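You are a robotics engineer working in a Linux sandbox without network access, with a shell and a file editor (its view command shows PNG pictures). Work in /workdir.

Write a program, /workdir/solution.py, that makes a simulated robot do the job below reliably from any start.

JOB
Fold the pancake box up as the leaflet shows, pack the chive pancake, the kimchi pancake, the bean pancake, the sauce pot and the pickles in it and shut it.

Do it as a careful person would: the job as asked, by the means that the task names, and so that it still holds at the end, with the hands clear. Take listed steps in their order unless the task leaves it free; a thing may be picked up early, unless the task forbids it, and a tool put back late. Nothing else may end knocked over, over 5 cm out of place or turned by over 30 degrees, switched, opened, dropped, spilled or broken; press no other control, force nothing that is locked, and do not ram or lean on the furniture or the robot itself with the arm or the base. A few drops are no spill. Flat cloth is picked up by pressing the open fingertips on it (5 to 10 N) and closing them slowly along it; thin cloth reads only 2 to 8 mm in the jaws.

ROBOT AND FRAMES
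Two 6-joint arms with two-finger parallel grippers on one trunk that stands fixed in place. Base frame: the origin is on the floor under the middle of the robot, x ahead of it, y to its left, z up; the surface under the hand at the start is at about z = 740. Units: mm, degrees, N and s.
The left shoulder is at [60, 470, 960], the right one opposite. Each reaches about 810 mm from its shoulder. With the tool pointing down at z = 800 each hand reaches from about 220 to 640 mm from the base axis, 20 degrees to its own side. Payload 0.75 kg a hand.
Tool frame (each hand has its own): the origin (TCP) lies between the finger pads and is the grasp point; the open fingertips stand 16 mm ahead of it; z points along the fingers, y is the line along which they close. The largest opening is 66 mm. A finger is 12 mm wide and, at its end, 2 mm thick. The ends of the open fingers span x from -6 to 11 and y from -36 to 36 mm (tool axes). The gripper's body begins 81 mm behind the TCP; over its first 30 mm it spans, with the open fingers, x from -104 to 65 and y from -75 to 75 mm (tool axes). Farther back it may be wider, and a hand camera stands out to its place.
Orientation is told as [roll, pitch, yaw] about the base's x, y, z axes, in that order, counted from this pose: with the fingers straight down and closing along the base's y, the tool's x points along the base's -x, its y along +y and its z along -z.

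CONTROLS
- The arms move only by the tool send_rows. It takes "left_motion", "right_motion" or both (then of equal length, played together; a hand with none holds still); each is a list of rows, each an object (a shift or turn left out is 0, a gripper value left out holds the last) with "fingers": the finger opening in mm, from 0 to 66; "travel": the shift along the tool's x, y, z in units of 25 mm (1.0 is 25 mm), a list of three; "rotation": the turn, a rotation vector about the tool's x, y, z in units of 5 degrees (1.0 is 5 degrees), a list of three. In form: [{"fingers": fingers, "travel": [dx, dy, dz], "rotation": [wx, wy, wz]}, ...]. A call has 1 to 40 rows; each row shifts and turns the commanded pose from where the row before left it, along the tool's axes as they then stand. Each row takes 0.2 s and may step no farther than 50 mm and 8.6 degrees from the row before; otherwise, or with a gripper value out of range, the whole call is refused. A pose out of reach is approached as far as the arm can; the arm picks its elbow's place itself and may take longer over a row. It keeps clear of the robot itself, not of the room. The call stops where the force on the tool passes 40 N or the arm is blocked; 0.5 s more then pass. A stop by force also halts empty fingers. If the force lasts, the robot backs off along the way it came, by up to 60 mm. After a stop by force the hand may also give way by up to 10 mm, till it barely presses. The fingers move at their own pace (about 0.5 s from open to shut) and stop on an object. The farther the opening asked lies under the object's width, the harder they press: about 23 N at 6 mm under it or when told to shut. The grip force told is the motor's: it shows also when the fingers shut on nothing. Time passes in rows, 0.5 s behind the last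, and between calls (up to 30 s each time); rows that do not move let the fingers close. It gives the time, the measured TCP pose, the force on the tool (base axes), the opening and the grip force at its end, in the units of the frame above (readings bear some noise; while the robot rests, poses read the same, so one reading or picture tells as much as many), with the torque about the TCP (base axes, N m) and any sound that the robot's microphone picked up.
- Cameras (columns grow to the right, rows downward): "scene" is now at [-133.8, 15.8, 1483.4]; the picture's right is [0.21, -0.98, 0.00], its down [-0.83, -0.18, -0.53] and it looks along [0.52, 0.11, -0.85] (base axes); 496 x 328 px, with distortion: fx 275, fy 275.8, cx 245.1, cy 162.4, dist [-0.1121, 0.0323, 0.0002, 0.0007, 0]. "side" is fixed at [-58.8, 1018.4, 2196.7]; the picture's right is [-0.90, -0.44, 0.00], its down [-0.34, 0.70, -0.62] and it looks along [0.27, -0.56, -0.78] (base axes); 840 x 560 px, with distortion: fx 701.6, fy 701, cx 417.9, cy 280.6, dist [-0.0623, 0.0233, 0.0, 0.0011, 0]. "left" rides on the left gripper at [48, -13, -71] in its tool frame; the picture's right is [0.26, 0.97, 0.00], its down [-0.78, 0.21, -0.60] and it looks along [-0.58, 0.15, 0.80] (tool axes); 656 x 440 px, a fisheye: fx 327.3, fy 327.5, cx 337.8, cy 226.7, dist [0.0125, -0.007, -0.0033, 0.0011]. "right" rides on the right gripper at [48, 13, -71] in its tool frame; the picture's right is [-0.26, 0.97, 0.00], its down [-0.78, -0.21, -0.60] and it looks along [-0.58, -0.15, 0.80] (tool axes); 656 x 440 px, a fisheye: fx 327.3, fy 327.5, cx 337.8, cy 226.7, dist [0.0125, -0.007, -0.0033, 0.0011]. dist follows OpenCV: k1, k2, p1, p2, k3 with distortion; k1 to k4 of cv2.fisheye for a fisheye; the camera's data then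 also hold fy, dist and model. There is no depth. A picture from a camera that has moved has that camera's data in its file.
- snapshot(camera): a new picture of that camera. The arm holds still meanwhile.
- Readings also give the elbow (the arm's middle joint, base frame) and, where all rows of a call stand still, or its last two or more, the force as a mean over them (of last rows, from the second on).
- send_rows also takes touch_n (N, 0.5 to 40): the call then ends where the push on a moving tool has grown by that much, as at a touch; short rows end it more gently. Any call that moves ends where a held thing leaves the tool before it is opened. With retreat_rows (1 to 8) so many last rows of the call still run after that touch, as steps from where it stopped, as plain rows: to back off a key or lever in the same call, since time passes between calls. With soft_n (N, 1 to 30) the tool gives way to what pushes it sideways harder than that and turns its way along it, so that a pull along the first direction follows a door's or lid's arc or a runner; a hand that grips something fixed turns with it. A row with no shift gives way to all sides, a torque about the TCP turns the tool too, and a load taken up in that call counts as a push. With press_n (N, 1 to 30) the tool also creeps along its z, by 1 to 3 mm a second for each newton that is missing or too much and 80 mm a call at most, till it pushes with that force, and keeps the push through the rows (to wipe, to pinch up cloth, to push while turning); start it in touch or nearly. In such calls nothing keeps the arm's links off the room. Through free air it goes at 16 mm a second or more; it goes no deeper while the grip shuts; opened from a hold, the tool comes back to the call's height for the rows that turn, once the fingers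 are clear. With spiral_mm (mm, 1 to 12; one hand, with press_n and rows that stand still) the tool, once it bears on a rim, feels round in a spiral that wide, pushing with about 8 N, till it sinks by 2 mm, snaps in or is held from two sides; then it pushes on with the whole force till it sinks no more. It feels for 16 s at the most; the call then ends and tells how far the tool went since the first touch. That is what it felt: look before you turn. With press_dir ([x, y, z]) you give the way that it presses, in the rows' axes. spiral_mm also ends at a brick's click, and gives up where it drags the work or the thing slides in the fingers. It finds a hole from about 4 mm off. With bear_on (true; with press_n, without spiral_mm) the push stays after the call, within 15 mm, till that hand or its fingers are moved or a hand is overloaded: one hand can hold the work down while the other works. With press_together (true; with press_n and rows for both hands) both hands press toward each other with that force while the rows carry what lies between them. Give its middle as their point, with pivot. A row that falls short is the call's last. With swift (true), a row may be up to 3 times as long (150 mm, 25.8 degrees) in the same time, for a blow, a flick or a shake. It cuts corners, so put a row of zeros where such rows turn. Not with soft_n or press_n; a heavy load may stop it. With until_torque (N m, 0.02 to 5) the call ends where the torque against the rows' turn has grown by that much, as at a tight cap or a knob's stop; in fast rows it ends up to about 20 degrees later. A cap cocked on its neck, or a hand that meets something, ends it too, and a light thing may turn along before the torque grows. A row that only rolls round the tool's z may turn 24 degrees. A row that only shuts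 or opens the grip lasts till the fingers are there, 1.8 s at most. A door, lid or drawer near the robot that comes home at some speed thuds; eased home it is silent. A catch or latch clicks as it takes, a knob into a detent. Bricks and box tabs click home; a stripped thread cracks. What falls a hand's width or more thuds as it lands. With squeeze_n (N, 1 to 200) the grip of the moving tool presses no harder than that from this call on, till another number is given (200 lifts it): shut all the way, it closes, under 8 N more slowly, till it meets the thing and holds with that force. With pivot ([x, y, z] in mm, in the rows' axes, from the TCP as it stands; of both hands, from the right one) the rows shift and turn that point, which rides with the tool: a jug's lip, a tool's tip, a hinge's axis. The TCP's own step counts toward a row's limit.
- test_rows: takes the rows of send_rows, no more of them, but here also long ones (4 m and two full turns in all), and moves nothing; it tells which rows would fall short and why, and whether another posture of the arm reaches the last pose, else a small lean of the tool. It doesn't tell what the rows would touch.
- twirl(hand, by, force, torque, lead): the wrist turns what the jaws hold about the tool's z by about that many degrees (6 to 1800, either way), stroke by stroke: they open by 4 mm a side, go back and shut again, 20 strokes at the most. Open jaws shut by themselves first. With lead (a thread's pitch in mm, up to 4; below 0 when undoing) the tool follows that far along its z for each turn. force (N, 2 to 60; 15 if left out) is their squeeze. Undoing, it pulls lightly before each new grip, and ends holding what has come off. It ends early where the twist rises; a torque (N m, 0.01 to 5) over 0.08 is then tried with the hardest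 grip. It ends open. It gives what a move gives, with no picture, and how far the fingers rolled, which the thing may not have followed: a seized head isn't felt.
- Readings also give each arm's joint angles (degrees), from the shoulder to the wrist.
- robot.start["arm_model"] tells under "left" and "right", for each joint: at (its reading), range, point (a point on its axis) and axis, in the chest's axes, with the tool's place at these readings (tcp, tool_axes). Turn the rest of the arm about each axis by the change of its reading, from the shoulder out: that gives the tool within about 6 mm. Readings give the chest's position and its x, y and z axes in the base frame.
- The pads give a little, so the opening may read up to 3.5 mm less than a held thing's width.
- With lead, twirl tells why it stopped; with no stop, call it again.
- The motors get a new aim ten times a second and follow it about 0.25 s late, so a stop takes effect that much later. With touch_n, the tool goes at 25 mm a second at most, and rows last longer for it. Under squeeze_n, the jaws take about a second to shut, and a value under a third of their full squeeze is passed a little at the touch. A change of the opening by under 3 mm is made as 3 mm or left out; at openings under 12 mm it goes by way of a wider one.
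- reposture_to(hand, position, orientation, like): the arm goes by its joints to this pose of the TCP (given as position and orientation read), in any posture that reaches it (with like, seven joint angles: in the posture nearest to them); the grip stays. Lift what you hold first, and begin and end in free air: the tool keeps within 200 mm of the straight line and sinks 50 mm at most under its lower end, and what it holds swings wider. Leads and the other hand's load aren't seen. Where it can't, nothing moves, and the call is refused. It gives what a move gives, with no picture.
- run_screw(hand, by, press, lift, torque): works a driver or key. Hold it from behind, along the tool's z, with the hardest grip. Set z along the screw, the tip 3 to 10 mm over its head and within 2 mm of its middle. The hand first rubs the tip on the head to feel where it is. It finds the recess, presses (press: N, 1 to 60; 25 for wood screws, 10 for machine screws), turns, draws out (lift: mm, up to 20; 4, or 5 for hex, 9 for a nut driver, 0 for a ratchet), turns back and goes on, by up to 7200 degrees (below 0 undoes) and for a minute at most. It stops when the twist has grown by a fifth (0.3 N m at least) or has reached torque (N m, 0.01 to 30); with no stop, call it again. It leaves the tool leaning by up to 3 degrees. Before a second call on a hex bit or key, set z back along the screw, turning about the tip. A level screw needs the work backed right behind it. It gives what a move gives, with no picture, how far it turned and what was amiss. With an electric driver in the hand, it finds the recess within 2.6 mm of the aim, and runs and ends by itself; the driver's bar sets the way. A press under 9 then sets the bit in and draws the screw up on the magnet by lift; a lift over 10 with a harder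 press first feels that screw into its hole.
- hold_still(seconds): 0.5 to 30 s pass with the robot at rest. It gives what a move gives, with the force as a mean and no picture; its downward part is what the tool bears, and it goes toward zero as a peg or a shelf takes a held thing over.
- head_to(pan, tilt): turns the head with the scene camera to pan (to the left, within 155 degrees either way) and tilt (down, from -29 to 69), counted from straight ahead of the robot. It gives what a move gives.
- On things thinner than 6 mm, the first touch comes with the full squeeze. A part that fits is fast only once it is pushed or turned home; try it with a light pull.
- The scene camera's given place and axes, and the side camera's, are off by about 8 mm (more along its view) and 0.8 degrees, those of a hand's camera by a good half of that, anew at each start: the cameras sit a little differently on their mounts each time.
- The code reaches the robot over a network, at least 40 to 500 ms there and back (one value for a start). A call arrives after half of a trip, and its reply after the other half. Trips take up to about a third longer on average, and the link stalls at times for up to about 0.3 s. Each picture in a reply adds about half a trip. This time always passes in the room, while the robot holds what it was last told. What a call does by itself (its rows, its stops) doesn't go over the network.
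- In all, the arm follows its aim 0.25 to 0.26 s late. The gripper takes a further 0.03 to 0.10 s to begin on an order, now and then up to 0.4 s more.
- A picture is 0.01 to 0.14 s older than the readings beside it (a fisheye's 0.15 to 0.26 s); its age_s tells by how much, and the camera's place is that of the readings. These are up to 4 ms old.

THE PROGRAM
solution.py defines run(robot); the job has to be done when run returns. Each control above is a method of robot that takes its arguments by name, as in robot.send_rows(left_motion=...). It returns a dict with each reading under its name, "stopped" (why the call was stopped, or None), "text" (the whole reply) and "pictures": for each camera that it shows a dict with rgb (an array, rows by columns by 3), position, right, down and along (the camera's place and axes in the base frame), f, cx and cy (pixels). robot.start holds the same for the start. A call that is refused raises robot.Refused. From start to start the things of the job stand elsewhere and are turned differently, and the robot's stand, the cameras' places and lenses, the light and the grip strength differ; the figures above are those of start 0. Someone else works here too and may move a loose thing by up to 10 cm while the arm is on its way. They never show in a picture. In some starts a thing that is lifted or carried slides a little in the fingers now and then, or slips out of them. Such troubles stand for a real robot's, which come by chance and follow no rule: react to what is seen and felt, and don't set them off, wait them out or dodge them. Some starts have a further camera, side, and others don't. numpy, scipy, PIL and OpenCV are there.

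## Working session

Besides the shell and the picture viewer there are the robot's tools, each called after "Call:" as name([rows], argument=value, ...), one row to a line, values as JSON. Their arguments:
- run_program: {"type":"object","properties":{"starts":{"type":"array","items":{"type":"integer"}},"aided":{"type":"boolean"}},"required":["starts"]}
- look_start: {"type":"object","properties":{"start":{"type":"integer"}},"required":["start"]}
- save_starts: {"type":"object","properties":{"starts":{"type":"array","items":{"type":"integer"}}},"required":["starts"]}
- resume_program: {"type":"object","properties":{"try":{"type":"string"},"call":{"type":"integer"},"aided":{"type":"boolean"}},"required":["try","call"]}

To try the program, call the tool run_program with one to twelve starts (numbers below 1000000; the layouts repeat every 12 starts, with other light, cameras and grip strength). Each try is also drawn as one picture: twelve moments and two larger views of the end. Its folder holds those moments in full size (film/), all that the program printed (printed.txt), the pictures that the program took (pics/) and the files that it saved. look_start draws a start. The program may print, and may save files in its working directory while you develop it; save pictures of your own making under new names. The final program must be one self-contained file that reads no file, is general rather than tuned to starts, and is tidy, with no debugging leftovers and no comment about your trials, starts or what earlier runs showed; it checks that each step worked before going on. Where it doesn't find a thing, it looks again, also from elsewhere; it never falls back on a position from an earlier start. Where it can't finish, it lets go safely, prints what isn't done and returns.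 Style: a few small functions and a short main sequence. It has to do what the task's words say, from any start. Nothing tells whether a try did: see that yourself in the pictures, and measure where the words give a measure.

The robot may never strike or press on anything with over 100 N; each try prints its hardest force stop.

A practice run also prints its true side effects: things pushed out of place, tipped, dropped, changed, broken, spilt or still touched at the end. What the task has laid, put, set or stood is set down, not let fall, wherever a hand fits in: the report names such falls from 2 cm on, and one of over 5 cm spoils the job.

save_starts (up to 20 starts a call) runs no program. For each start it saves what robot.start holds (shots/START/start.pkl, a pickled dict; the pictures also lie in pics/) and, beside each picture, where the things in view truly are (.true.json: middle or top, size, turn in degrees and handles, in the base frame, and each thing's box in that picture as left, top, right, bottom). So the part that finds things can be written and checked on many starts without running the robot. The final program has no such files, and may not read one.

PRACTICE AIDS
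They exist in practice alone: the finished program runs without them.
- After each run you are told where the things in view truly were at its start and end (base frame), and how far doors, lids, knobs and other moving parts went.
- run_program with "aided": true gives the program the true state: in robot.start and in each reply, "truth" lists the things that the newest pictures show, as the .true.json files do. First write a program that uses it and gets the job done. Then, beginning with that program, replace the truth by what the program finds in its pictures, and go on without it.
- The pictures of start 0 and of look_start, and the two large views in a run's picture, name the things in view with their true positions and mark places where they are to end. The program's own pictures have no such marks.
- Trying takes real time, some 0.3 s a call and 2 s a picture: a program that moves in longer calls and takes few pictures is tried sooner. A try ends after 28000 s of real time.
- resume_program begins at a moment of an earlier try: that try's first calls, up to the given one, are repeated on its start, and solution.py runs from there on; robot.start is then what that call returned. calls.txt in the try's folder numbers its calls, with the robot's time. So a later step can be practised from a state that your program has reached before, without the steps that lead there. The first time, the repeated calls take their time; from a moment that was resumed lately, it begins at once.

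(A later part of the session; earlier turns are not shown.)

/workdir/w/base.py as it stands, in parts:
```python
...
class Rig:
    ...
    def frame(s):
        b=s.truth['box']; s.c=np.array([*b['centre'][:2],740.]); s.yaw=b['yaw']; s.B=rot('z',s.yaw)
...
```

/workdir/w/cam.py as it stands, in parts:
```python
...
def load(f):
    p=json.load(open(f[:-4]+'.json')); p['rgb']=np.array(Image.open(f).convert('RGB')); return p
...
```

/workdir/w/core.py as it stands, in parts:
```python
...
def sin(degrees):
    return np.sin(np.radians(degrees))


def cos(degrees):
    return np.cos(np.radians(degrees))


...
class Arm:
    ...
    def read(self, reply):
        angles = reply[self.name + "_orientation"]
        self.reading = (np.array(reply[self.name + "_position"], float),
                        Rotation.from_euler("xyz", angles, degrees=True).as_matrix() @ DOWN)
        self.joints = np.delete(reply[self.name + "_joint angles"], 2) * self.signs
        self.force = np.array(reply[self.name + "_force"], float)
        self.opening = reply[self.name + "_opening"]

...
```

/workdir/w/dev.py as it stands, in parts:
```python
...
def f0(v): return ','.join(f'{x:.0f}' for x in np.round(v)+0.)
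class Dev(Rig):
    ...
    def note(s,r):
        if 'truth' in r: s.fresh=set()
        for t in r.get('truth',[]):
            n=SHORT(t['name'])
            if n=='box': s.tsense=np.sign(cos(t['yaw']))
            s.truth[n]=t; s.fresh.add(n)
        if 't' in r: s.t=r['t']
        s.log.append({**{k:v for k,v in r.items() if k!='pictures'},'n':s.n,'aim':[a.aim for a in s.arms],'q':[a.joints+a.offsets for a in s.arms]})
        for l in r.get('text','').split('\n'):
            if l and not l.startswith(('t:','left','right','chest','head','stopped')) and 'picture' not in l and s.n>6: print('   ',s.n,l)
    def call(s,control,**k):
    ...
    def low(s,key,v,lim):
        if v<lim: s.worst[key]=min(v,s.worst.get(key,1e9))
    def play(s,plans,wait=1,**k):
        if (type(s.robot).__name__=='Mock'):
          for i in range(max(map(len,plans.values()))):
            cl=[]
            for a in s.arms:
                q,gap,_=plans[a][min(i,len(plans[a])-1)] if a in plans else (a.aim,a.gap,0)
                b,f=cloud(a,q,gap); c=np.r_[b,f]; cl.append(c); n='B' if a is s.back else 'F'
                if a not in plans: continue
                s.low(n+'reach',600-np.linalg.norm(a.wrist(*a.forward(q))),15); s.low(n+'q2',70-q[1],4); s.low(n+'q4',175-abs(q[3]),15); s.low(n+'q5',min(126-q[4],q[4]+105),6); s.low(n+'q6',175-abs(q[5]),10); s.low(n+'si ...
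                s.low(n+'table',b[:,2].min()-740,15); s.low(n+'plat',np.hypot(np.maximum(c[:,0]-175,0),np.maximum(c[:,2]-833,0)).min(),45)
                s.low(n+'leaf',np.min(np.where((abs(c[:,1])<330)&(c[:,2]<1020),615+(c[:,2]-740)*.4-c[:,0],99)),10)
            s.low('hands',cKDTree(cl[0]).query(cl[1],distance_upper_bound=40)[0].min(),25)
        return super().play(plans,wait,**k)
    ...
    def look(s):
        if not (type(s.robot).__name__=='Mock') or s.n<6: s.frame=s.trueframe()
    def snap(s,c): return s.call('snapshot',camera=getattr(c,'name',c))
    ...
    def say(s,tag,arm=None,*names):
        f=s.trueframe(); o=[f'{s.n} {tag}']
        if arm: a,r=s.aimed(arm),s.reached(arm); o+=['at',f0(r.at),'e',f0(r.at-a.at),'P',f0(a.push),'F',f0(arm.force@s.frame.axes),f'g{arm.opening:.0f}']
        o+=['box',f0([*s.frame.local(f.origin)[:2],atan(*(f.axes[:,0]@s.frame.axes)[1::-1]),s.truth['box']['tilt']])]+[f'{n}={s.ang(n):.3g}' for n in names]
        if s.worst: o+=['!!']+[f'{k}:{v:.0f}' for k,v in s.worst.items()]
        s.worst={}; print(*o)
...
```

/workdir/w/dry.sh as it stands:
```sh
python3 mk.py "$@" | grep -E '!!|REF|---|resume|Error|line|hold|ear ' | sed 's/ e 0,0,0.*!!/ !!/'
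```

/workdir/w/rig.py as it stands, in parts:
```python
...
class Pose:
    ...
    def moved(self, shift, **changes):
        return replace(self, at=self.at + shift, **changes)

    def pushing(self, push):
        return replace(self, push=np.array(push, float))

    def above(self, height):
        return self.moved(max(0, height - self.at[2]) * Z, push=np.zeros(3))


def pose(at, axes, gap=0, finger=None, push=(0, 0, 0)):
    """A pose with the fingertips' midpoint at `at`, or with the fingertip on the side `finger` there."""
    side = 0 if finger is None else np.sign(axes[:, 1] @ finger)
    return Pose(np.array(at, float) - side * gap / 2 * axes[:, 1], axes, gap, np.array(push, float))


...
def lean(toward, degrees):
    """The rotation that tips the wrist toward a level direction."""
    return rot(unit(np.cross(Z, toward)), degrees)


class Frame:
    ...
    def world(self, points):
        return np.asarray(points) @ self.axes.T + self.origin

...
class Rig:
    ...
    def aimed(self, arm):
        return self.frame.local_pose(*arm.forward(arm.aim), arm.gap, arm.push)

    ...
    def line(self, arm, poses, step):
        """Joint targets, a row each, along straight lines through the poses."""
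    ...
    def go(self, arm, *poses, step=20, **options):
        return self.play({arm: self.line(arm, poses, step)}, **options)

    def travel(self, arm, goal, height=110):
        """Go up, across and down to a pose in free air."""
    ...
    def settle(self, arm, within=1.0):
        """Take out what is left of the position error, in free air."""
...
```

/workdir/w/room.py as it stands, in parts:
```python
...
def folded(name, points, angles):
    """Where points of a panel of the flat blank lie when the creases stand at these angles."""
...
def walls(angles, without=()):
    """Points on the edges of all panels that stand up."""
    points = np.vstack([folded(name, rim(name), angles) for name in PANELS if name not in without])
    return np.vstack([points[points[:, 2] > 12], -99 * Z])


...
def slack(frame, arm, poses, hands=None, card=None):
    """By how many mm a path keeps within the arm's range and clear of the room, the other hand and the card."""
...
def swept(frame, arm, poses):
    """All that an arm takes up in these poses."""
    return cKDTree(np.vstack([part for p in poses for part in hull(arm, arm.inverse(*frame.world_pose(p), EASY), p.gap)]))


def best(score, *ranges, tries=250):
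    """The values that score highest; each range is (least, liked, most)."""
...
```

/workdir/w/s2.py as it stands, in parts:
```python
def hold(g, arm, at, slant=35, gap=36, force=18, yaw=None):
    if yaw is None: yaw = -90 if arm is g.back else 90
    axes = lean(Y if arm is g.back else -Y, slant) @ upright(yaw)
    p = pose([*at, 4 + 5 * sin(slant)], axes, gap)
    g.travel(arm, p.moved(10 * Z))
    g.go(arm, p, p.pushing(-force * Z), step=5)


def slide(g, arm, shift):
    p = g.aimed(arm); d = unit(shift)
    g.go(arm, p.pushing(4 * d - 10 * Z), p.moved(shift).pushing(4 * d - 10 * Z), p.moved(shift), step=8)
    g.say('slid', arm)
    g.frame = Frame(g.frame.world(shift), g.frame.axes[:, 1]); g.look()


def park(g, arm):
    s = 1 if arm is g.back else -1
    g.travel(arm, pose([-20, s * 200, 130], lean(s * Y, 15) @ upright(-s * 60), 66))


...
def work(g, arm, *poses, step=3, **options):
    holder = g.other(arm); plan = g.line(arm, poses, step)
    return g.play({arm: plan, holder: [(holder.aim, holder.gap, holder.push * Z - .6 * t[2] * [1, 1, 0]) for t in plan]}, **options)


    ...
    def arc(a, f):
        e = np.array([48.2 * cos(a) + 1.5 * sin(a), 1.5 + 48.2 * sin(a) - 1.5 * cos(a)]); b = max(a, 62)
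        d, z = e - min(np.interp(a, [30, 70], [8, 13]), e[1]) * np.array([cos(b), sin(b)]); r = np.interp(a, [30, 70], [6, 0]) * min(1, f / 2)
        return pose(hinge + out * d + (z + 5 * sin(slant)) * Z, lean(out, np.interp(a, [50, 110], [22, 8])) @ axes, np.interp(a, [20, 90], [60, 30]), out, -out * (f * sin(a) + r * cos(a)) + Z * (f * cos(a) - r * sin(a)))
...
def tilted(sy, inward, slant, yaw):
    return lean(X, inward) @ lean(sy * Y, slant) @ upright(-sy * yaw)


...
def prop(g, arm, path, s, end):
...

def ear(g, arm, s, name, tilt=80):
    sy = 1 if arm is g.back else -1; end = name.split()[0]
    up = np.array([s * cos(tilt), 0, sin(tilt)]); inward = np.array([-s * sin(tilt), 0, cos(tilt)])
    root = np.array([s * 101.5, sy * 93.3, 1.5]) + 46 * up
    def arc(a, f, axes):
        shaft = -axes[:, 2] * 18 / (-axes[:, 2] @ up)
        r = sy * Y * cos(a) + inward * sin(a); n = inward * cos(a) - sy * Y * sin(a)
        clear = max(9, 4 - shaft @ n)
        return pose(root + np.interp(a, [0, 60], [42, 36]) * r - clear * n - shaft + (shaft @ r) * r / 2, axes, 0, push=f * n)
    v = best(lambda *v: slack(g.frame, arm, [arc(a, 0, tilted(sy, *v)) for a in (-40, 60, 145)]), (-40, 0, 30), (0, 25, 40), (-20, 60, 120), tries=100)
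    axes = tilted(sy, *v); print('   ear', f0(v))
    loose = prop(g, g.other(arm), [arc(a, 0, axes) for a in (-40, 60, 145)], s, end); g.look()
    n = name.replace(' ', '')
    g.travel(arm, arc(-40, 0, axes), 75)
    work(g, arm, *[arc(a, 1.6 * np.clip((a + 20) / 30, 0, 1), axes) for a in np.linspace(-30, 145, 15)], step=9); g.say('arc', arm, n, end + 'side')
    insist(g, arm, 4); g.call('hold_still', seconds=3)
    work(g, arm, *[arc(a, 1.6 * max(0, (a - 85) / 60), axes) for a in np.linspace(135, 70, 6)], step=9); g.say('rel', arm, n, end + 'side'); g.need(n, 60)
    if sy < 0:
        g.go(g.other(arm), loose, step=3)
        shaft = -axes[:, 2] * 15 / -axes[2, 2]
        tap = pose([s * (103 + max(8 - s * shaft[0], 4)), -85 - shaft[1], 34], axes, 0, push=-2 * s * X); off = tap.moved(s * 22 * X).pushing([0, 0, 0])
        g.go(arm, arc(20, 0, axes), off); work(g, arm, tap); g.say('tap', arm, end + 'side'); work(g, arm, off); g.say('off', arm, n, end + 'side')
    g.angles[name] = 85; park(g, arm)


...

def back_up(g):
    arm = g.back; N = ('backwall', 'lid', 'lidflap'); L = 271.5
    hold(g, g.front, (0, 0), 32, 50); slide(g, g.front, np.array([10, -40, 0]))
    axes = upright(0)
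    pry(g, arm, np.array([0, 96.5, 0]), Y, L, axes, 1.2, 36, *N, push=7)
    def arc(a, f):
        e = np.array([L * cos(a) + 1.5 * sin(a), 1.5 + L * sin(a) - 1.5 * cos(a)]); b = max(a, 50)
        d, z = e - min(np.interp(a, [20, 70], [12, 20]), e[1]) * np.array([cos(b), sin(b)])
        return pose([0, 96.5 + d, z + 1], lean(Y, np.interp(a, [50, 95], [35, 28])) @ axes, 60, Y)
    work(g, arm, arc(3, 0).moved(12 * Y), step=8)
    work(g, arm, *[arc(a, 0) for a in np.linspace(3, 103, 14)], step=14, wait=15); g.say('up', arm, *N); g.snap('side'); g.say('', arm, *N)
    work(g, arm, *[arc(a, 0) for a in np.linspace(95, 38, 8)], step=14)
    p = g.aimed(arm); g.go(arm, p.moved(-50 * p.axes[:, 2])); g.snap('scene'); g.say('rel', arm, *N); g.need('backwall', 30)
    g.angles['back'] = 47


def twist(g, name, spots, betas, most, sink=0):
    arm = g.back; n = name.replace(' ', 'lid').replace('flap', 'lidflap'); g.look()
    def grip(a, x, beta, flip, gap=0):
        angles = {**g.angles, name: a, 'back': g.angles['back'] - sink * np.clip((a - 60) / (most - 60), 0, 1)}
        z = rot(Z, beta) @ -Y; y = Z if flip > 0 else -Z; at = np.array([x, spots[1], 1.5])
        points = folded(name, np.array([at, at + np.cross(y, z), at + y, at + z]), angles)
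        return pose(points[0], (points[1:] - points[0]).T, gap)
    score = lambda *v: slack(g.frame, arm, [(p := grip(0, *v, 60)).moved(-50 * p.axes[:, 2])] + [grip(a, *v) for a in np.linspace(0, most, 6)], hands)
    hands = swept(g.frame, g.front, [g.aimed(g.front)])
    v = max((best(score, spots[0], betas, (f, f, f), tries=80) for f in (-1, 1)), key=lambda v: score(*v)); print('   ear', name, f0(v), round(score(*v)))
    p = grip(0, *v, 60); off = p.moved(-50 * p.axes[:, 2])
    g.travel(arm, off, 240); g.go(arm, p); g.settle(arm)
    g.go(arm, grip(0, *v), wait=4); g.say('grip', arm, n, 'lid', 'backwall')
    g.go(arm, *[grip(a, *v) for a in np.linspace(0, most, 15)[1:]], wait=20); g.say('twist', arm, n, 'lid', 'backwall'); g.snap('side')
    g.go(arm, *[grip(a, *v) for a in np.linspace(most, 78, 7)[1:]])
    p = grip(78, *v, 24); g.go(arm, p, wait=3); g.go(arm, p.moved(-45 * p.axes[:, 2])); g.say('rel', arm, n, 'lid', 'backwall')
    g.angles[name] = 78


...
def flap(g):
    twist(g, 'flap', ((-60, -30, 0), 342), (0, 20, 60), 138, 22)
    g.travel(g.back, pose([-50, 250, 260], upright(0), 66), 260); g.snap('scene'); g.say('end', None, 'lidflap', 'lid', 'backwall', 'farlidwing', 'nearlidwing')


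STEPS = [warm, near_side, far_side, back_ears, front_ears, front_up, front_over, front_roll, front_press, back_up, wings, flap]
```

View /workdir/w/a.png

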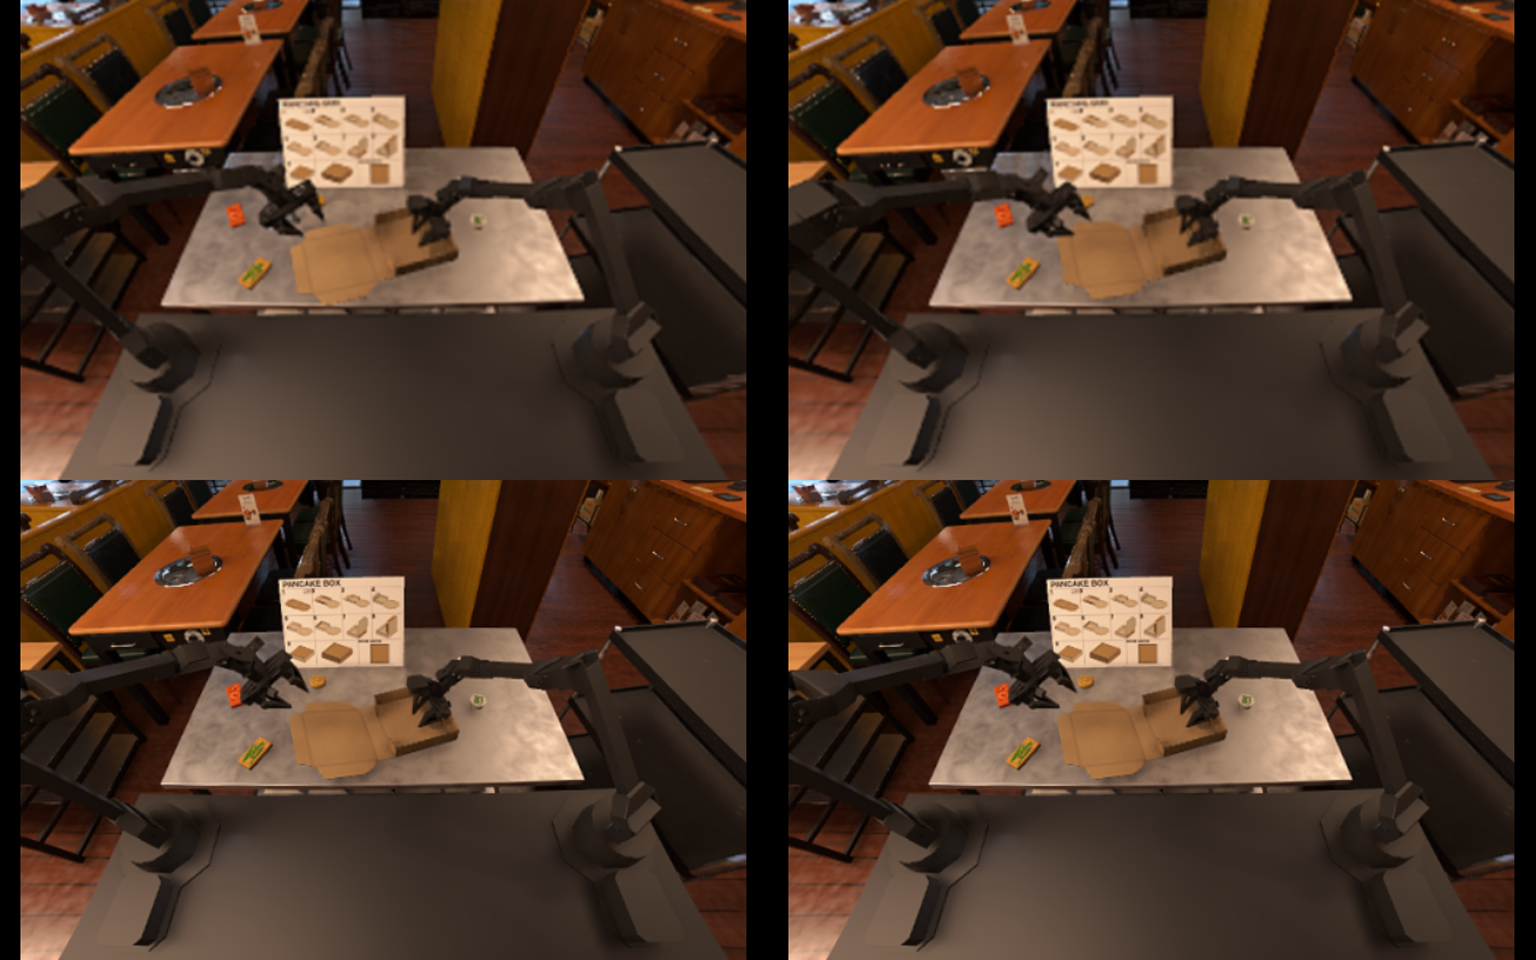

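```bash
cd /workdir/w; python3 - <<'E'
s=open('s2.py').read()
a=s.index("        e = np.array([L * cos(a) + 1.5"); b=s.index("    work(g, arm, *[arc(a, 0) for a in np.linspace(3, 103")
s=s[:a]+'''        return pose([0, 96.5 + (L - 24) * cos(a), 2 + (L - 24) * sin(a)], lean(Y, np.interp(a, [40, 95], [48, 28])) @ axes, 66, Y)
    work(g, arm, arc(1, 0).moved(30 * Y), arc(1, 0), step=8)
'''+s[b:]
s=s.replace("g.say('up', arm, *N); g.snap('side'); g.say('', arm, *N)","g.snap('scene'); g.say('up', arm, *N)")
open('s2.py','w').write(s)
s=open('dev.py').read()
s=s.replace("'head','stopped'))","'head','stopped','taken'))")
open('dev.py','w').write(s)
E
sh dry.sh s2.py dry=7 | tail -9 | head -3; python3 mk.py s2.py resume=030:front_press; python3 - <<'E'
import pickle
L=pickle.load(open('/workdir/runs/030_start7/log.pkl','rb'))
for r in L:
    if r['n'] in(171,176,177,180): print(r['n'],[t['name'].replace('pancake box ','') for t in r['truth'][7:]])
E
```

```text
148 up at -4,24,253 !! Breach:-5
151 rel at 0,307,212 !! Breach:2
   ear far wing 124,0,-1 44
resume 030_start7 call 161
171 ['lid flap', 'inner wall', 'front wall', 'wall top', 'left side', 'right side', 'lid', 'left front ear', 'right front ear']
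176 ['inner wall', 'front wall', 'wall top', 'left side', 'right side', 'left front ear', 'right front ear', 'left back ear', 'right back ear']
177 ['inner wall', 'front wall', 'wall top', 'left side', 'right side', 'left front ear', 'right front ear', 'left back ear', 'right back ear']
180 ['inner wall', 'front wall', 'wall top', 'left side', 'right side', 'left front ear', 'left back ear', 'right back ear', 'back wall']
```

```bash
cd /workdir/w; python3 - <<'E'
s=open('s2.py').read()
s=s.replace("g.say('twist', arm, n, 'lid', 'backwall'); g.snap('side')","g.snap('side'); g.snap(arm); g.say('twist', arm, n, 'lid', 'backwall')").replace("; g.say('rel', arm, n, 'lid', 'backwall')","; g.snap(arm); g.say('rel', arm, n, 'lid', 'backwall')").replace("[48, 28]","[48, 36]")
open('s2.py','w').write(s)
E
python3 mk.py s2.py resume=030:front_press
```

```text
resume 030_start7 call 161
```

Call:
resume_program(try="030_start7", call=161, aided=true)

```text
start 7: the program ran to its end; ended at 459 s after 17 calls; force stops 0; side effects: jeon box is still touched; picture: runs/031_start7/film.png
truly, at the start (base frame, mm): pancake box middle [477.0, -37.0, 741.0], turned 20.0 degrees; chive pancake middle [349.0, 373.0, 748.0], turned -29.0 degrees; pancake box inside top [476.0, -35.0, 743.0], turned 20.0 degrees; kimchi pancake middle [580.0, 500.0, 748.0], turned -153.0 degrees; bean pancake middle [636.0, 223.0, 748.0], turned -170.0 degrees; sauce pot middle [712.0, -292.0, 752.0], turned 151.0 degrees; pickles middle [528.0, -303.0, 752.0], turned 162.0 degrees; pancake box lid flap middle [356.0, 289.0, 741.0], turned to 0.0 degrees (shut 90.0, open 0.0); pancake box lid middle [395.0, 185.0, 741.0], turned to 0.0 degrees (shut 90.0, open 0.0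); pancake box right lid wing middle [502.0, 228.0, 741.0], turned to 0.0 degrees (shut 90.0, open 0.0); pancake box left lid wing middle [285.0, 148.0, 741.0], turned to 0.0 degrees (shut 90.0, open 0.0); pancake box back wall middle [435.0, 77.0, 741.0], turned to -0.0 degrees (shut 90.0, open 0.0); pancake box left side middle [359.0, -80.0, 741.0], turned to 0.0 degrees (shut 90.0, open 0.0); pancake box right back ear middle [553.0, 120.0, 741.0], turned to 0.0 degrees (shut 90.0, open 0.0); pancake box left back ear middle [317.0, 32.0, 741.0], turned to 0.0 degrees (shut 90.0, open 0.0); pancake box left front ear middle [401.0, -195.0, 741.0], turned to -0.0 degrees (shut 90.0, open 0.0)
truly, at the end (base frame, mm): pancake box middle [460.0, -92.0, 741.0], turned 17.0 degrees; chive pancake middle [349.0, 373.0, 748.0], turned -29.0 degrees; pancake box inside top [460.0, -90.0, 743.0], turned 17.0 degrees; kimchi pancake middle [580.0, 500.0, 748.0], turned -153.0 degrees; bean pancake middle [636.0, 223.0, 748.0], turned -170.0 degrees; sauce pot middle [712.0, -292.0, 752.0], turned 151.0 degrees; pickles middle [528.0, -303.0, 752.0], turned 162.0 degrees; pancake box inner wall middle [486.0, -178.0, 767.0], turned to 94.8 degrees (shut 90.0, open 0.0); pancake box front wall middle [488.0, -185.0, 766.0], turned to 89.4 degrees (shut 90.0, open 0.0); pancake box wall top middle [487.0, -182.0, 790.0], turned to 84.3 degrees (shut 90.0, open 0.0); pancake box right side middle [558.0, -63.0, 766.0], turned to 89.5 degrees (shut 90.0, open 0.0); pancake box left side middle [363.0, -122.0, 766.0], turned to 88.8 degrees (shut 90.0, open 0.0); pancake box right front ear middle [557.0, -160.0, 766.0], turned to 89.6 degrees (shut 90.0, open 0.0); pancake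 box left front ear middle [418.0, -202.0, 766.0], turned to 89.8 degrees (shut 90.0, open 0.0); pancake box right back ear middle [504.0, 22.0, 766.0], turned to 83.3 degrees (shut 90.0, open 0.0); pancake box left back ear middle [360.0, -21.0, 766.0], turned to 82.0 degrees (shut 90.0, open 0.0)
truly, parts that move: pancake box lid flap turns from 90 (shut) to 0 (open) degrees: 0 at the start, 0 to 1.3 on the way, 1.3 at the end; pancake box lid turns from 90 (shut) to 0 (open) degrees: 0 at the start, 0 to 5.2 on the way, 5.2 at the end; pancake box right lid wing turns from 90 (shut) to 0 (open) degrees: 0 at the start, 0 to 0 on the way, 0 at the end; pancake box left lid wing turns from 90 (shut) to 0 (open) degrees: 0 at the start, 0 to 0 on the way, 0 at the end; pancake box back wall turns from 90 (shut) to 0 (open) degrees: -0 at the start, -0 to 3.3 on the way, 3.3 at the end; pancake box left side turns from 90 (shut) to 0 (open) degrees: 0 at the start, 0 to 88.9 on the way, 88.8 at the end; pancake box right back ear turns from 90 (shut) to 0 (open) degrees: 0 at the start, 0 to 83.3 on the way, 83.3 at the end; pancake box left back ear turns from 90 (shut) to 0 (open) degrees: 0 at the start, 0 to 82 on the way, 82 at the end
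165 slid at 10,-45,6 e 0,-5,0 P 0,0,-18 F 5,3,7 g50 box 7,-35,1,0
169 in at 0,333,8 e 0,-2,1 P 0,-7,-2 F 3,2,-1 g66 box 0,0,0,0 backwall=nan lid=-0 lidflap=-0
170 lift at -6,278,175 e -6,-7,2 P 0,-7,-3 F 1,0,-4 g66 box 0,-1,0,0 backwall=0 lid=nan lidflap=nan
171 rel at -1,340,68 e -1,-3,1 P 0,0,0 F 3,-4,-3 g66 box -1,-1,0,0 backwall=nan lid=nan lidflap=0.8
175 up at 0,14,266 e 0,0,4 P 0,0,0 F -5,14,-5 g66 box 0,0,0,0 backwall=3.3 lid=nan lidflap=nan
178 rel at -3,305,214 e -3,-2,1 P 0,0,0 F 5,-5,-2 g66 box 0,0,0,0 backwall=3.3 lid=nan lidflap=nan
ABORT
```

```bash
cd /workdir/w
python3 - <<'E'
s=open('s2.py').read()
s=s.replace("def ear(g, arm, s, name, tilt=80):","def ear(g, arm, s, name, tilt=80, first=-40):")
s=s.replace("    loose = prop(","    if first < 0: loose = prop(").replace("g.travel(arm, arc(-40, 0, axes), 75)","g.travel(arm, arc(first, 0, axes), 75)").replace("np.linspace(-30, 145, 15)","np.linspace(first + 10, 160 if sy > 0 else 143, 15)")
s=s.replace("def back_up(g):\n    arm = g.back; N = ('backwall', 'lid', 'lidflap'); L = 271.5\n    hold(g, g.front, (0, 0), 32, 50); slide(g, g.front, np.array([10, -40, 0]))\n",
"def ears_more(g):\n    hold(g, g.front, (0, 0), 32, 50); slide(g, g.front, np.array([10, -20, 0]))\n    ear(g, g.back, 1, 'far back ear', 89, 55); ear(g, g.back, -1, 'near back ear', 89, 55)\n\n\ndef back_up(g):\n    arm = g.back; N = ('backwall', 'lid', 'lidflap'); L = 271.5; g.look()\n")
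s=s.replace("front_press, back_up","front_press, ears_more, back_up")
open('s2.py','w').write(s)
E
sh dry.sh s2.py dry=7 | tail -12 | head -6; python3 mk.py s2.py resume=030:front_press
```

```text
   ear 0,25,60
142 arc at 83,58,30 !! hands:14
144 rel at 71,109,30 !! hands:17
   ear 21,18,41
149 arc at -85,59,30 !! hands:2
151 rel at -74,109,30 !! hands:4
resume 030_start7 call 161
```

```bash
cd /workdir/w; sed -i 's/hold(g, g.front, (0, 0), 32, 50); slide(g, g.front, np.array(\[10, -20/hold(g, g.front, (0, -30), 30, 30); slide(g, g.front, np.array([10, -20/' s2.py; sh dry.sh s2.py dry=7 | tail -11 | head -5; python3 mk.py s2.py resume=030:front_press
```

```text
   hold 2,39,6 11,28,65 slack 15
   ear 0,25,60
   ear 21,18,41
149 arc at -85,59,30 !! hands:13
151 rel at -74,109,30 !! hands:19
resume 030_start7 call 161
```

Call:
resume_program(try="030_start7", call=161, aided=true)

```text
start 7: the program ran to its end; ended at 603 s after 83 calls; force stops 0; side effects: jeon box is still touched; picture: runs/032_start7/film.png
truly, at the start (base frame, mm): pancake box middle [477.0, -37.0, 741.0], turned 20.0 degrees; chive pancake middle [349.0, 373.0, 748.0], turned -29.0 degrees; pancake box inside top [476.0, -35.0, 743.0], turned 20.0 degrees; kimchi pancake middle [580.0, 500.0, 748.0], turned -153.0 degrees; bean pancake middle [636.0, 223.0, 748.0], turned -170.0 degrees; sauce pot middle [712.0, -292.0, 752.0], turned 151.0 degrees; pickles middle [528.0, -303.0, 752.0], turned 162.0 degrees; pancake box lid flap middle [356.0, 289.0, 741.0], turned to 0.0 degrees (shut 90.0, open 0.0); pancake box lid middle [395.0, 185.0, 741.0], turned to 0.0 degrees (shut 90.0, open 0.0); pancake box right lid wing middle [502.0, 228.0, 741.0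], turned to 0.0 degrees (shut 90.0, open 0.0); pancake box left lid wing middle [285.0, 148.0, 741.0], turned to 0.0 degrees (shut 90.0, open 0.0); pancake box back wall middle [435.0, 77.0, 741.0], turned to -0.0 degrees (shut 90.0, open 0.0); pancake box left side middle [359.0, -80.0, 741.0], turned to 0.0 degrees (shut 90.0, open 0.0); pancake box right back ear middle [553.0, 120.0, 741.0], turned to 0.0 degrees (shut 90.0, open 0.0); pancake box left back ear middle [317.0, 32.0, 741.0], turned to 0.0 degrees (shut 90.0, open 0.0); pancake box left front ear middle [401.0, -195.0, 741.0], turned to -0.0 degrees (shut 90.0, open 0.0)
truly, at the end (base frame, mm): pancake box middle [461.0, -74.0, 741.0], turned 17.0 degrees; chive pancake middle [349.0, 373.0, 748.0], turned -29.0 degrees; pancake box inside top [461.0, -73.0, 743.0], turned 17.0 degrees; kimchi pancake middle [580.0, 500.0, 748.0], turned -153.0 degrees; bean pancake middle [636.0, 223.0, 748.0], turned -170.0 degrees; sauce pot middle [712.0, -292.0, 752.0], turned 151.0 degrees; pickles middle [528.0, -303.0, 752.0], turned 162.0 degrees; pancake box inner wall middle [487.0, -160.0, 767.0], turned to 94.8 degrees (shut 90.0, open 0.0); pancake box front wall middle [489.0, -167.0, 766.0], turned to 89.4 degrees (shut 90.0, open 0.0); pancake box wall top middle [488.0, -164.0, 790.0], turned to 84.3 degrees (shut 90.0, open 0.0); pancake box left front ear middle [419.0, -185.0, 766.0], turned to 89.6 degrees (shut 90.0, open 0.0); pancake box left side middle [364.0, -104.0, 766.0], turned to 88.9 degrees (shut 90.0, open 0.0); pancake box right side middle [558.0, -45.0, 766.0], turned to 90.0 degrees (shut 90.0, open 0.0); pancake box left back ear middle [363.0, -9.0, 766.0], turned to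 95.5 degrees (shut 90.0, open 0.0); pancake box right back ear middle [506.0, 34.0, 765.0], turned to 94.6 degrees (shut 90.0, open 0.0); pancake box back wall middle [427.0, 39.0, 752.0], turned to 24.5 degrees (shut 90.0, open 0.0)
truly, parts that move: pancake box lid flap turns from 90 (shut) to 0 (open) degrees: 0 at the start, -21.1 to 1.2 on the way, -10.9 at the end; pancake box lid turns from 90 (shut) to 0 (open) degrees: 0 at the start, -9.1 to 7.8 on the way, -2.5 at the end; pancake box right lid wing turns from 90 (shut) to 0 (open) degrees: 0 at the start, 0 to 132.1 on the way, 76.4 at the end; pancake box left lid wing turns from 90 (shut) to 0 (open) degrees: 0 at the start, 0 to 0 on the way, 0 at the end; pancake box back wall turns from 90 (shut) to 0 (open) degrees: -0 at the start, -0 to 86.1 on the way, 24.5 at the end; pancake box left side turns from 90 (shut) to 0 (open) degrees: 0 at the start, 0 to 88.9 on the way, 88.9 at the end; pancake box right back ear turns from 90 (shut) to 0 (open) degrees: 0 at the start, 0 to 160 on the way, 94.6 at the end; pancake box left back ear turns from 90 (shut) to 0 (open) degrees: 0 at the start, 0 to 164.2 on the way, 95.5 at the end
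165 slid at 10,-51,6 e 0,-1,-1 P 0,0,-18 F -6,-1,17 g30 box 10,-19,1,0
   ear -4,25,57
168 arc at 88,52,46 e 4,-6,16 P 2,-1,0 F -6,11,3 g0 box 0,0,0,0 farbackear=160 farside=90
170 rel at 73,105,39 e 2,-4,9 P 0,0,0 F 7,-9,-3 g0 box 0,0,0,0 farbackear=94.7 farside=90
   ear 11,20,51
175 arc at -85,55,41 e 0,-4,11 P -2,-1,0 F -2,10,2 g0 box 0,0,0,0 nearbackear=164 nearside=88.9
177 rel at -70,105,39 e 3,-4,9 P 0,0,0 F 5,-9,-4 g0 box 0,0,0,0 nearbackear=95.6 nearside=88.9
179 == ears_more box 0,0,0,0
184 in at 0,333,8 e 0,-2,1 P 0,-7,-2 F 1,4,1 g66 box 0,0,0,0 backwall=nan lid=-0 lidflap=-0
185 lift at -5,277,175 e -5,-8,3 P 0,-7,-3 F 0,0,-4 g66 box 0,0,0,0 backwall=0 lid=nan lidflap=nan
186 rel at 0,340,68 e 0,-3,0 P 0,0,0 F 4,-5,-4 g66 box 0,0,0,0 backwall=nan lid=4.1 lidflap=0.7
190 up at 2,15,264 e 2,0,2 P 0,0,0 F -6,14,-3 g66 box 0,0,0,0 backwall=86.1 lid=nan lidflap=1.2
193 rel at -1,306,213 e -1,-1,1 P 0,0,0 F 4,-5,-3 g66 box 1,0,0,0 backwall=nan lid=nan lidflap=1.2
193 == back_up box 1,0,0,0
   ear far wing 124,0,-1 38
201 grip at 124,227,144 e 0,-1,1 P 0,0,0 F 5,-2,1 g2 box 0,0,0,0 farlidwing=0.4 lid=6.5 backwall=nan
205 twist at 84,224,148 e 9,6,-5 P 0,0,0 F 9,-5,-7 g4 box 0,-1,0,0 farlidwing=132 lid=-9.1 backwall=nan
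209 rel at 102,236,195 e 0,-4,1 P 0,0,0 F 6,-5,-2 g24 box 0,0,0,0 farlidwing=76.4 lid=nan backwall=nan
   ear near wing -124,0,-1 21
217 grip at -124,228,142 e 0,-1,-1 P 0,0,0 F 1,-1,0 g0 box 0,0,0,0 nearlidwing=0 lid=nan backwall=nan
221 twist at -76,217,152 e -2,-1,-1 P 0,0,0 F -1,0,2 g0 box 0,0,0,0 nearlidwing=0 lid=-2.5 backwall=nan
225 rel at -105,240,195 e -2,0,1 P 0,0,0 F 2,-6,-2 g24 box 0,0,0,0 nearlidwing=0 lid=nan backwall=nan
225 == wings box 0,0,0,0
   ear flap -10,28,1 8
233 grip at -9,264,181 e 1,0,0 P 0,0,0 F 1,-2,-1 g0 box 0,0,0,0 lidflap=-10.9 lid=-2.5 backwall=nan
237 twist at -8,293,102 e 3,1,-1 P 0,0,0 F -1,8,3 g0 box 0,0,0,0 lidflap=-10.9 lid=-2.5 backwall=nan
241 rel at -31,242,201 e 1,0,-2 P 0,0,0 F -1,8,-1 g24 box 0,0,0,0 lidflap=-10.9 lid=nan backwall=nan
244 end box 0,0,0,0 lidflap=nan lid=nan backwall=24.5 farlidwing=nan nearlidwing=nan
244 == flap box 0,0,0,0
```

```bash
cd /workdir/w
python3 - <<'E'
s=open('s2.py').read()
s=s.replace("g.travel(arm, off, 240)","g.travel(arm, off, 320)")
b=s.index("STEPS =")
s=s[:b]+'''def lid_down(g):
    arm = g.back; N = ('lid', 'backwall', 'lidflap', 'farlidwing', 'nearlidwing'); g.look()
    p = pose([0, -94, 54], tilted(-1, -5, 30, 60), 0)
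    g.travel(g.front, p.moved(8 * Z)); g.settle(g.front); g.go(g.front, p.pushing(-10 * Z), step=3)
    g.travel(arm, on_lid(30).moved(np.array([0, 130, 0])), 300)
    g.go(arm, *[on_lid(a) for a in np.linspace(30, 135, 12)], step=8); g.snap('side'); g.say('half', arm, *N)
    g.go(g.front, p.moved(10 * Z), p.moved(20 * Z - 35 * Y))
    g.go(arm, *[on_lid(a) for a in np.linspace(140, 162, 4)], step=5); g.snap(g.front); g.say('low', arm, *N)


def on_lid(a):
    angles = {'back': min(a - 6, 90), 'lid': max(6, a - 90)}
    at = folded('lid', np.array([0, 144.7 + 85, -2]), angles)
    return pose(at, tilted(1, -10, np.interp(a, [40, 90, 150], [88, 55, 25]), 0), 0)


def tuck(g):
    arm = g.front; N = ('lid', 'backwall', 'lidflap', 'farlidwing', 'nearlidwing'); g.look()
    axes = tilted(-1, -5, 55, 0)
    g.go(arm, pose([0, -120, 76], axes)); g.go(arm, pose([0, -84, 76], axes, push=3 * Y), step=4); g.snap('side'); g.say('push', arm, *N)
    g.play({arm: g.line(arm, [pose([0, -84, 58], axes, push=3 * Y)], 3), g.back: g.line(g.back, [on_lid(a) for a in (167, 172, 177)], 1.5)}); g.say('in', arm, *N)
    g.go(arm, pose([0, -115, 70], axes)); g.snap(arm); g.say('away', arm, *N)
    p = pose([0, -78, 52], tilted(-1, -5, 25, 0), 0)
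    g.go(arm, p.moved(35 * Z - 30 * Y), p.moved(35 * Z), p.pushing(-5 * Z), step=5); g.say('press', arm, *N)
    g.go(arm, p.pushing(-15 * Z), step=5); g.say('press', arm, *N)
    park(g, g.back); park(g, arm); g.snap(arm); g.snap('side'); g.snap(g.back); g.say('end', arm, *N)


STEPS = [warm, near_side, far_side, back_ears, front_ears, front_up, front_over, front_roll, front_press, ears_more, back_up, wings, flap, lid_down, tuck]
'''
open('s2.py','w').write(s)
s=open('dev.py').read()
s=s.replace("                s.low(n+'leaf'","                s.low(n+'card',cKDTree(s.frame.world(walls(s.angles))).query(b)[0].min(),10)\n                s.low(n+'leaf'")
open('dev.py','w').write(s)
E
sh dry.sh s2.py dry=7 | tail -14; python3 mk.py s2.py resume=032:back_up
```

```text
   ear 21,18,41
149 arc at -85,59,30 !! hands:13
151 rel at -74,109,30 !! hands:19
   ear far wing 124,0,-1 37
   ear near wing -124,-16,1 18
184 grip at -124,228,143 !! Bsing:1 Bcard:5
188 twist at -74,218,153 !! Bcard:1
192 rel at -100,248,184 !! Bcard:4
   ear flap 0,27,1 1
198 grip at 0,264,181 !! Bsing:0
202 twist at 0,293,103 !! Bcard:1 Bplat:43
206 rel at -20,242,203 !! Bcard:1
220 half at 0,39,112 !! Bsing:1 Btable:-15 Bplat:44 Bcard:0 Bq6:5
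238 end at -20,-200,130 !! Bcard:1
resume 032_start7 call 193
```

```bash
cd /workdir/w; python3 - <<'E'
s=open('s2.py').read()
s=s.replace("np.linspace(0, most, 6)], hands)","np.linspace(0, most, 6)], hands, card)").replace("    hands = swept(g.frame, g.front, [g.aimed(g.front)])\n","    hands = swept(g.frame, g.front, [g.aimed(g.front)])\n    card = None if sink else cKDTree(g.frame.world(folded('flap', np.linspace([-81, 368, 1.5], [81, 368, 1.5], 20), g.angles)))\n")
s=s.replace("144.7 + 85","144.7 + 160").replace("np.interp(a, [40, 90, 150], [88, 55, 25])","np.interp(a, [40, 90, 150], [80, 55, 35])").replace("tilted(-1, -5, 30, 60), 0)\n    g.travel(g.front","tilted(-1, -5, 45, 20), 0)\n    g.travel(g.front")
s=s.replace("on_lid(30).moved(np.array([0, 130, 0]))","on_lid(36).moved(np.array([0, 50, 0]))").replace("np.linspace(30, 135, 12)","np.linspace(36, 135, 12)")
open('s2.py','w').write(s)
E
sh dry.sh s2.py dry=7 | tail -11; python3 mk.py s2.py resume=032:back_up
```

```text
   ear near wing -124,-2,-1 10
185 grip at -124,228,143 !! Bsing:1
   ear flap 0,27,1 1
202 twist at 0,293,103 !! Bcard:1 Bplat:43
206 rel at -20,242,203 !! Bcard:1
220 half at 0,-14,165 !! Bsing:1 Bcard:2 Bq6:-3 Bq4:1
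223 low at 0,-55,102 !! Bq4:-4 Breach:8
227 in at 0,-84,58 !! Breach:3 Bq4:-4 hands:18 Bq2:2
230 press at 0,-78,52 !! hands:1
231 press at 0,-78,52 !! hands:1
239 end at -20,-200,130 !! Breach:-1 Bq2:2 Bq4:-4 hands:0 Bcard:1 Bsing:0
resume 032_start7 call 193
```

```bash
cd /workdir/w; python3 - <<'E'
s=open('s2.py').read()
a=s.index("def lid_down(g):"); b=s.index("STEPS =")
s=s[:a]+'''def on_lid(a, x, inward, yaw, slant):
    angles = {'back': min(a - 6, 90), 'lid': max(6, a - 90)}
    at = folded('lid', np.array([x, 144.7 + 115, -2]), angles)
    return pose(at, tilted(1, inward, np.interp(a, [40, 90, 150], [82, 60, slant]), yaw), 0)


def lid_down(g):
    arm = g.back; N = ('lid', 'backwall', 'lidflap', 'farlidwing', 'nearlidwing'); g.look()
    p = pose([0, -94, 54], tilted(-1, -5, 45, 20), 0)
    g.travel(g.front, p.moved(8 * Z)); g.settle(g.front); g.go(g.front, p.pushing(-10 * Z), step=3)
    score = lambda *v: slack(g.frame, arm, [on_lid(38, *v).moved(40 * Y)] + [on_lid(a, *v) for a in np.linspace(38, 180, 9)])
    g.v = v = best(score, (-40, 0, 40), (-30, -10, 20), (-60, 0, 60), (20, 30, 45), tries=100); print('   ear', f0(v), round(score(*v)))
    g.travel(arm, on_lid(38, *v).moved(60 * Y), 300)
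    g.go(arm, *[on_lid(a, *v) for a in np.linspace(38, 135, 12)], step=8); g.snap('side'); g.say('half', arm, *N)
    g.go(g.front, p.moved(10 * Z), p.moved(20 * Z - 35 * Y))
    g.go(arm, *[on_lid(a, *v) for a in np.linspace(140, 162, 4)], step=5); g.snap(g.front); g.say('low', arm, *N)


def tuck(g):
    arm = g.front; N = ('lid', 'backwall', 'lidflap', 'farlidwing', 'nearlidwing'); g.look()
    axes = tilted(-1, -5, 55, 0)
    g.go(arm, pose([0, -120, 76], axes)); g.go(arm, pose([0, -84, 76], axes, push=3 * Y), step=4); g.snap('side'); g.say('push', arm, *N)
    g.play({arm: g.line(arm, [pose([0, -84, 58], axes, push=3 * Y)], 3), g.back: g.line(g.back, [on_lid(a, *g.v) for a in (167, 172, 177)], 3)}); g.say('in', arm, *N)
    g.go(arm, pose([0, -115, 70], axes)); g.snap(arm); g.say('away', arm, *N)
    p = pose([0, -78, 52], tilted(-1, -5, 40, 0), 0)
    g.go(arm, p.moved(25 * Z - 30 * Y), p.moved(25 * Z), p.pushing(-5 * Z), step=5); g.say('press', arm, *N)
    g.go(arm, p.pushing(-15 * Z), step=5); g.say('press', arm, *N)
    g.play({a: g.line(a, [g.aimed(a).above(80)], 10) for a in g.arms})
    park(g, arm); park(g, g.back); g.snap(arm); g.snap('side'); g.snap(g.back); g.say('end', arm, *N)


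'''+s[b:]
open('s2.py','w').write(s)
E
sh dry.sh s2.py dry=7 | tail -7; python3 mk.py s2.py resume=032:back_up
```

```text
185 grip at -124,228,143 !! Bsing:1
   ear flap 0,27,1 1
202 twist at 0,293,103 !! Bcard:1 Bplat:43
206 rel at -20,242,203 !! Bcard:1
   ear -28,15,60,45 10
220 half at -28,18,133 !! Bsing:2 Bcard:0
240 end at -20,-200,130 !! Bcard:0 Bsing:0
resume 032_start7 call 193
```

Call:
resume_program(try="032_start7", call=193, aided=true)

```text
start 7: the program ran to its end; ended at 692 s after 86 calls; force stops 0; side effects: jeon box flap is still touched; picture: runs/033_start7/film.png
truly, at the start (base frame, mm): pancake box middle [477.0, -37.0, 741.0], turned 20.0 degrees; chive pancake middle [349.0, 373.0, 748.0], turned -29.0 degrees; pancake box inside top [476.0, -35.0, 743.0], turned 20.0 degrees; kimchi pancake middle [580.0, 500.0, 748.0], turned -153.0 degrees; bean pancake middle [636.0, 223.0, 748.0], turned -170.0 degrees; sauce pot middle [712.0, -292.0, 752.0], turned 151.0 degrees; pickles middle [528.0, -303.0, 752.0], turned 162.0 degrees; pancake box lid flap middle [356.0, 289.0, 741.0], turned to 0.0 degrees (shut 90.0, open 0.0); pancake box lid middle [395.0, 185.0, 741.0], turned to 0.0 degrees (shut 90.0, open 0.0); pancake box right lid wing middle [502.0, 228.0, 741.0], turned to 0.0 degrees (shut 90.0, open 0.0); pancake box left lid wing middle [285.0, 148.0, 741.0], turned to 0.0 degrees (shut 90.0, open 0.0); pancake box back wall middle [435.0, 77.0, 741.0], turned to -0.0 degrees (shut 90.0, open 0.0); pancake box left side middle [359.0, -80.0, 741.0], turned to 0.0 degrees (shut 90.0, open 0.0); pancake box right back ear middle [553.0, 120.0, 741.0], turned to 0.0 degrees (shut 90.0, open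 0.0); pancake box left back ear middle [317.0, 32.0, 741.0], turned to 0.0 degrees (shut 90.0, open 0.0); pancake box left front ear middle [401.0, -195.0, 741.0], turned to -0.0 degrees (shut 90.0, open 0.0)
truly, at the end (base frame, mm): pancake box middle [404.0, 142.0, 741.0], turned 6.0 degrees; chive pancake middle [349.0, 373.0, 748.0], turned -29.0 degrees; pancake box inside top [403.0, 144.0, 743.0], turned 6.0 degrees; kimchi pancake middle [580.0, 500.0, 748.0], turned -153.0 degrees; bean pancake middle [636.0, 223.0, 748.0], turned -170.0 degrees; sauce pot middle [712.0, -292.0, 752.0], turned 151.0 degrees; pickles middle [528.0, -303.0, 752.0], turned 162.0 degrees; pancake box lid flap middle [398.0, 193.0, 933.0], turned to -47.9 degrees (shut 90.0, open 0.0); pancake box wall top middle [413.0, 49.0, 790.0], turned to 89.8 degrees (shut 90.0, open 0.0); pancake box left side middle [302.0, 131.0, 766.0], turned to 89.2 degrees (shut 90.0, open 0.0); pancake box lid middle [394.0, 235.0, 836.0], turned to 101.3 degrees (shut 90.0, open 0.0); pancake box left lid wing middle [279.0, 222.0, 839.0], turned to -0.1 degrees (shut 90.0, open 0.0); pancake box left front ear middle [341.0, 42.0, 766.0], turned to 89.6 degrees (shut 90.0, open 0.0); pancake box inner wall middle [413.0, 53.0, 766.0], turned to 89.3 degrees (shut 90.0, open 0.0); pancake box front wall middle [414.0, 46.0, 766.0], turned to 89.4 degrees (shut 90.0, open 0.0); pancake box left back ear middle [320.0, 225.0, 766.0], turned to 94.8 degrees (shut 90.0, open 0.0)
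truly, parts that move: pancake box lid flap turns from 90 (shut) to 0 (open) degrees: 0 at the start, -89 to 1.2 on the way, -47.9 at the end; pancake box lid turns from 90 (shut) to 0 (open) degrees: 0 at the start, -16.3 to 133.3 on the way, 101.3 at the end; pancake box right lid wing turns from 90 (shut) to 0 (open) degrees: 0 at the start, 0 to 127.5 on the way, 64.6 at the end; pancake box left lid wing turns from 90 (shut) to 0 (open) degrees: 0 at the start, -0.1 to 0 on the way, -0.1 at the end; pancake box back wall turns from 90 (shut) to 0 (open) degrees: -0 at the start, -0 to 86.1 on the way, 27.8 at the end; pancake box left side turns from 90 (shut) to 0 (open) degrees: 0 at the start, 0 to 89.2 on the way, 89.2 at the end; pancake box right back ear turns from 90 (shut) to 0 (open) degrees: 0 at the start, 0 to 160 on the way, 94.6 at the end; pancake box left back ear turns from 90 (shut) to 0 (open) degrees: 0 at the start, 0 to 164.2 on the way, 94.8 at the end
   ear far wing 124,0,1 15
202 grip at 123,228,143 e -1,0,0 P 0,0,0 F 0,-1,0 g2 box 0,0,0,0 farlidwing=0.3 lid=7.3 backwall=nan
206 twist at 91,230,143 e 17,12,-10 P 0,0,0 F 11,-5,-11 g4 box 2,-2,-1,1 farlidwing=128 lid=nan backwall=nan
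210 rel at 101,238,197 e -2,-1,3 P 0,0,0 F 6,-5,-2 g24 box 0,0,0,0 farlidwing=73.6 lid=nan backwall=nan
   ear near wing -124,0,-1 15
219 grip at -122,228,143 e 2,-1,0 P 0,0,0 F 1,-1,1 g0 box 0,0,0,0 nearlidwing=0 lid=nan backwall=nan
223 twist at -73,217,154 e 1,-1,1 P 0,0,0 F 0,-2,1 g0 box 0,0,0,0 nearlidwing=0 lid=-4.4 backwall=nan
227 rel at -102,240,197 e 0,0,3 P 0,0,0 F 1,-4,-4 g24 box 0,0,0,0 nearlidwing=0 lid=nan backwall=nan
227 == wings box 0,0,0,0
   ear flap -10,28,1 8
235 grip at -7,265,184 e 3,1,2 P 0,0,0 F -2,4,0 g0 box 0,0,0,0 lidflap=-8 lid=-4.4 backwall=nan
239 twist at -6,295,105 e 5,2,2 P 0,0,0 F -2,7,2 g0 box 0,0,0,0 lidflap=-8 lid=-4.4 backwall=nan
243 rel at -26,244,205 e 5,2,2 P 0,0,0 F -1,9,-2 g24 box 0,0,0,0 lidflap=-8 lid=nan backwall=nan
246 end box 0,0,0,0 lidflap=nan lid=nan backwall=27.8 farlidwing=nan nearlidwing=nan
246 == flap box 0,0,0,0
   ear -9,-11,-11,29 -1
260 half at -4,14,156 e 5,-3,22 P 0,0,0 F -1,5,5 g0 box 8,-10,8,19 lid=109 backwall=nan lidflap=-58.6 farlidwing=67.8 nearlidwing=0
263 low at -6,-18,114 e 3,-7,25 P 0,0,0 F -2,10,6 g0 box -3,13,6,0 lid=129 backwall=nan lidflap=-76.6 farlidwing=nan nearlidwing=0
263 == lid_down box -3,13,6,0
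266 push at -2,-76,76 e -2,8,0 P 0,3,0 F 11,-1,-5 g0 box 0,0,0,0 lid=130 backwall=nan lidflap=-76.7 farlidwing=nan nearlidwing=0
267 in at 0,-76,61 e 0,8,3 P 0,3,0 F -8,-1,2 g0 box 0,11,5,0 lid=133 backwall=nan lidflap=-88.6 farlidwing=nan nearlidwing=0
269 away at 1,-116,68 e 1,-1,-2 P 0,0,0 F 1,1,-4 g0 box 0,11,5,0 lid=133 backwall=nan lidflap=-88.7 farlidwing=nan nearlidwing=-0.1
270 press at -3,-80,53 e -3,-2,1 P 0,0,-5 F -3,-3,11 g0 box 0,11,5,0 lid=133 backwall=nan lidflap=-88.9 farlidwing=nan nearlidwing=-0.1
271 press at -3,-80,52 e -3,-2,0 P 0,0,-15 F -3,-1,23 g0 box 0,11,5,0 lid=133 backwall=nan lidflap=-89 farlidwing=nan nearlidwing=-0.1
279 end at -14,-199,140 e 6,1,10 P 0,0,0 F 6,-1,-3 g66 box 34,208,-17,0 lid=101 backwall=nan lidflap=-47.9 farlidwing=nan nearlidwing=-0.1
279 == tuck box 34,208,-17,0
```

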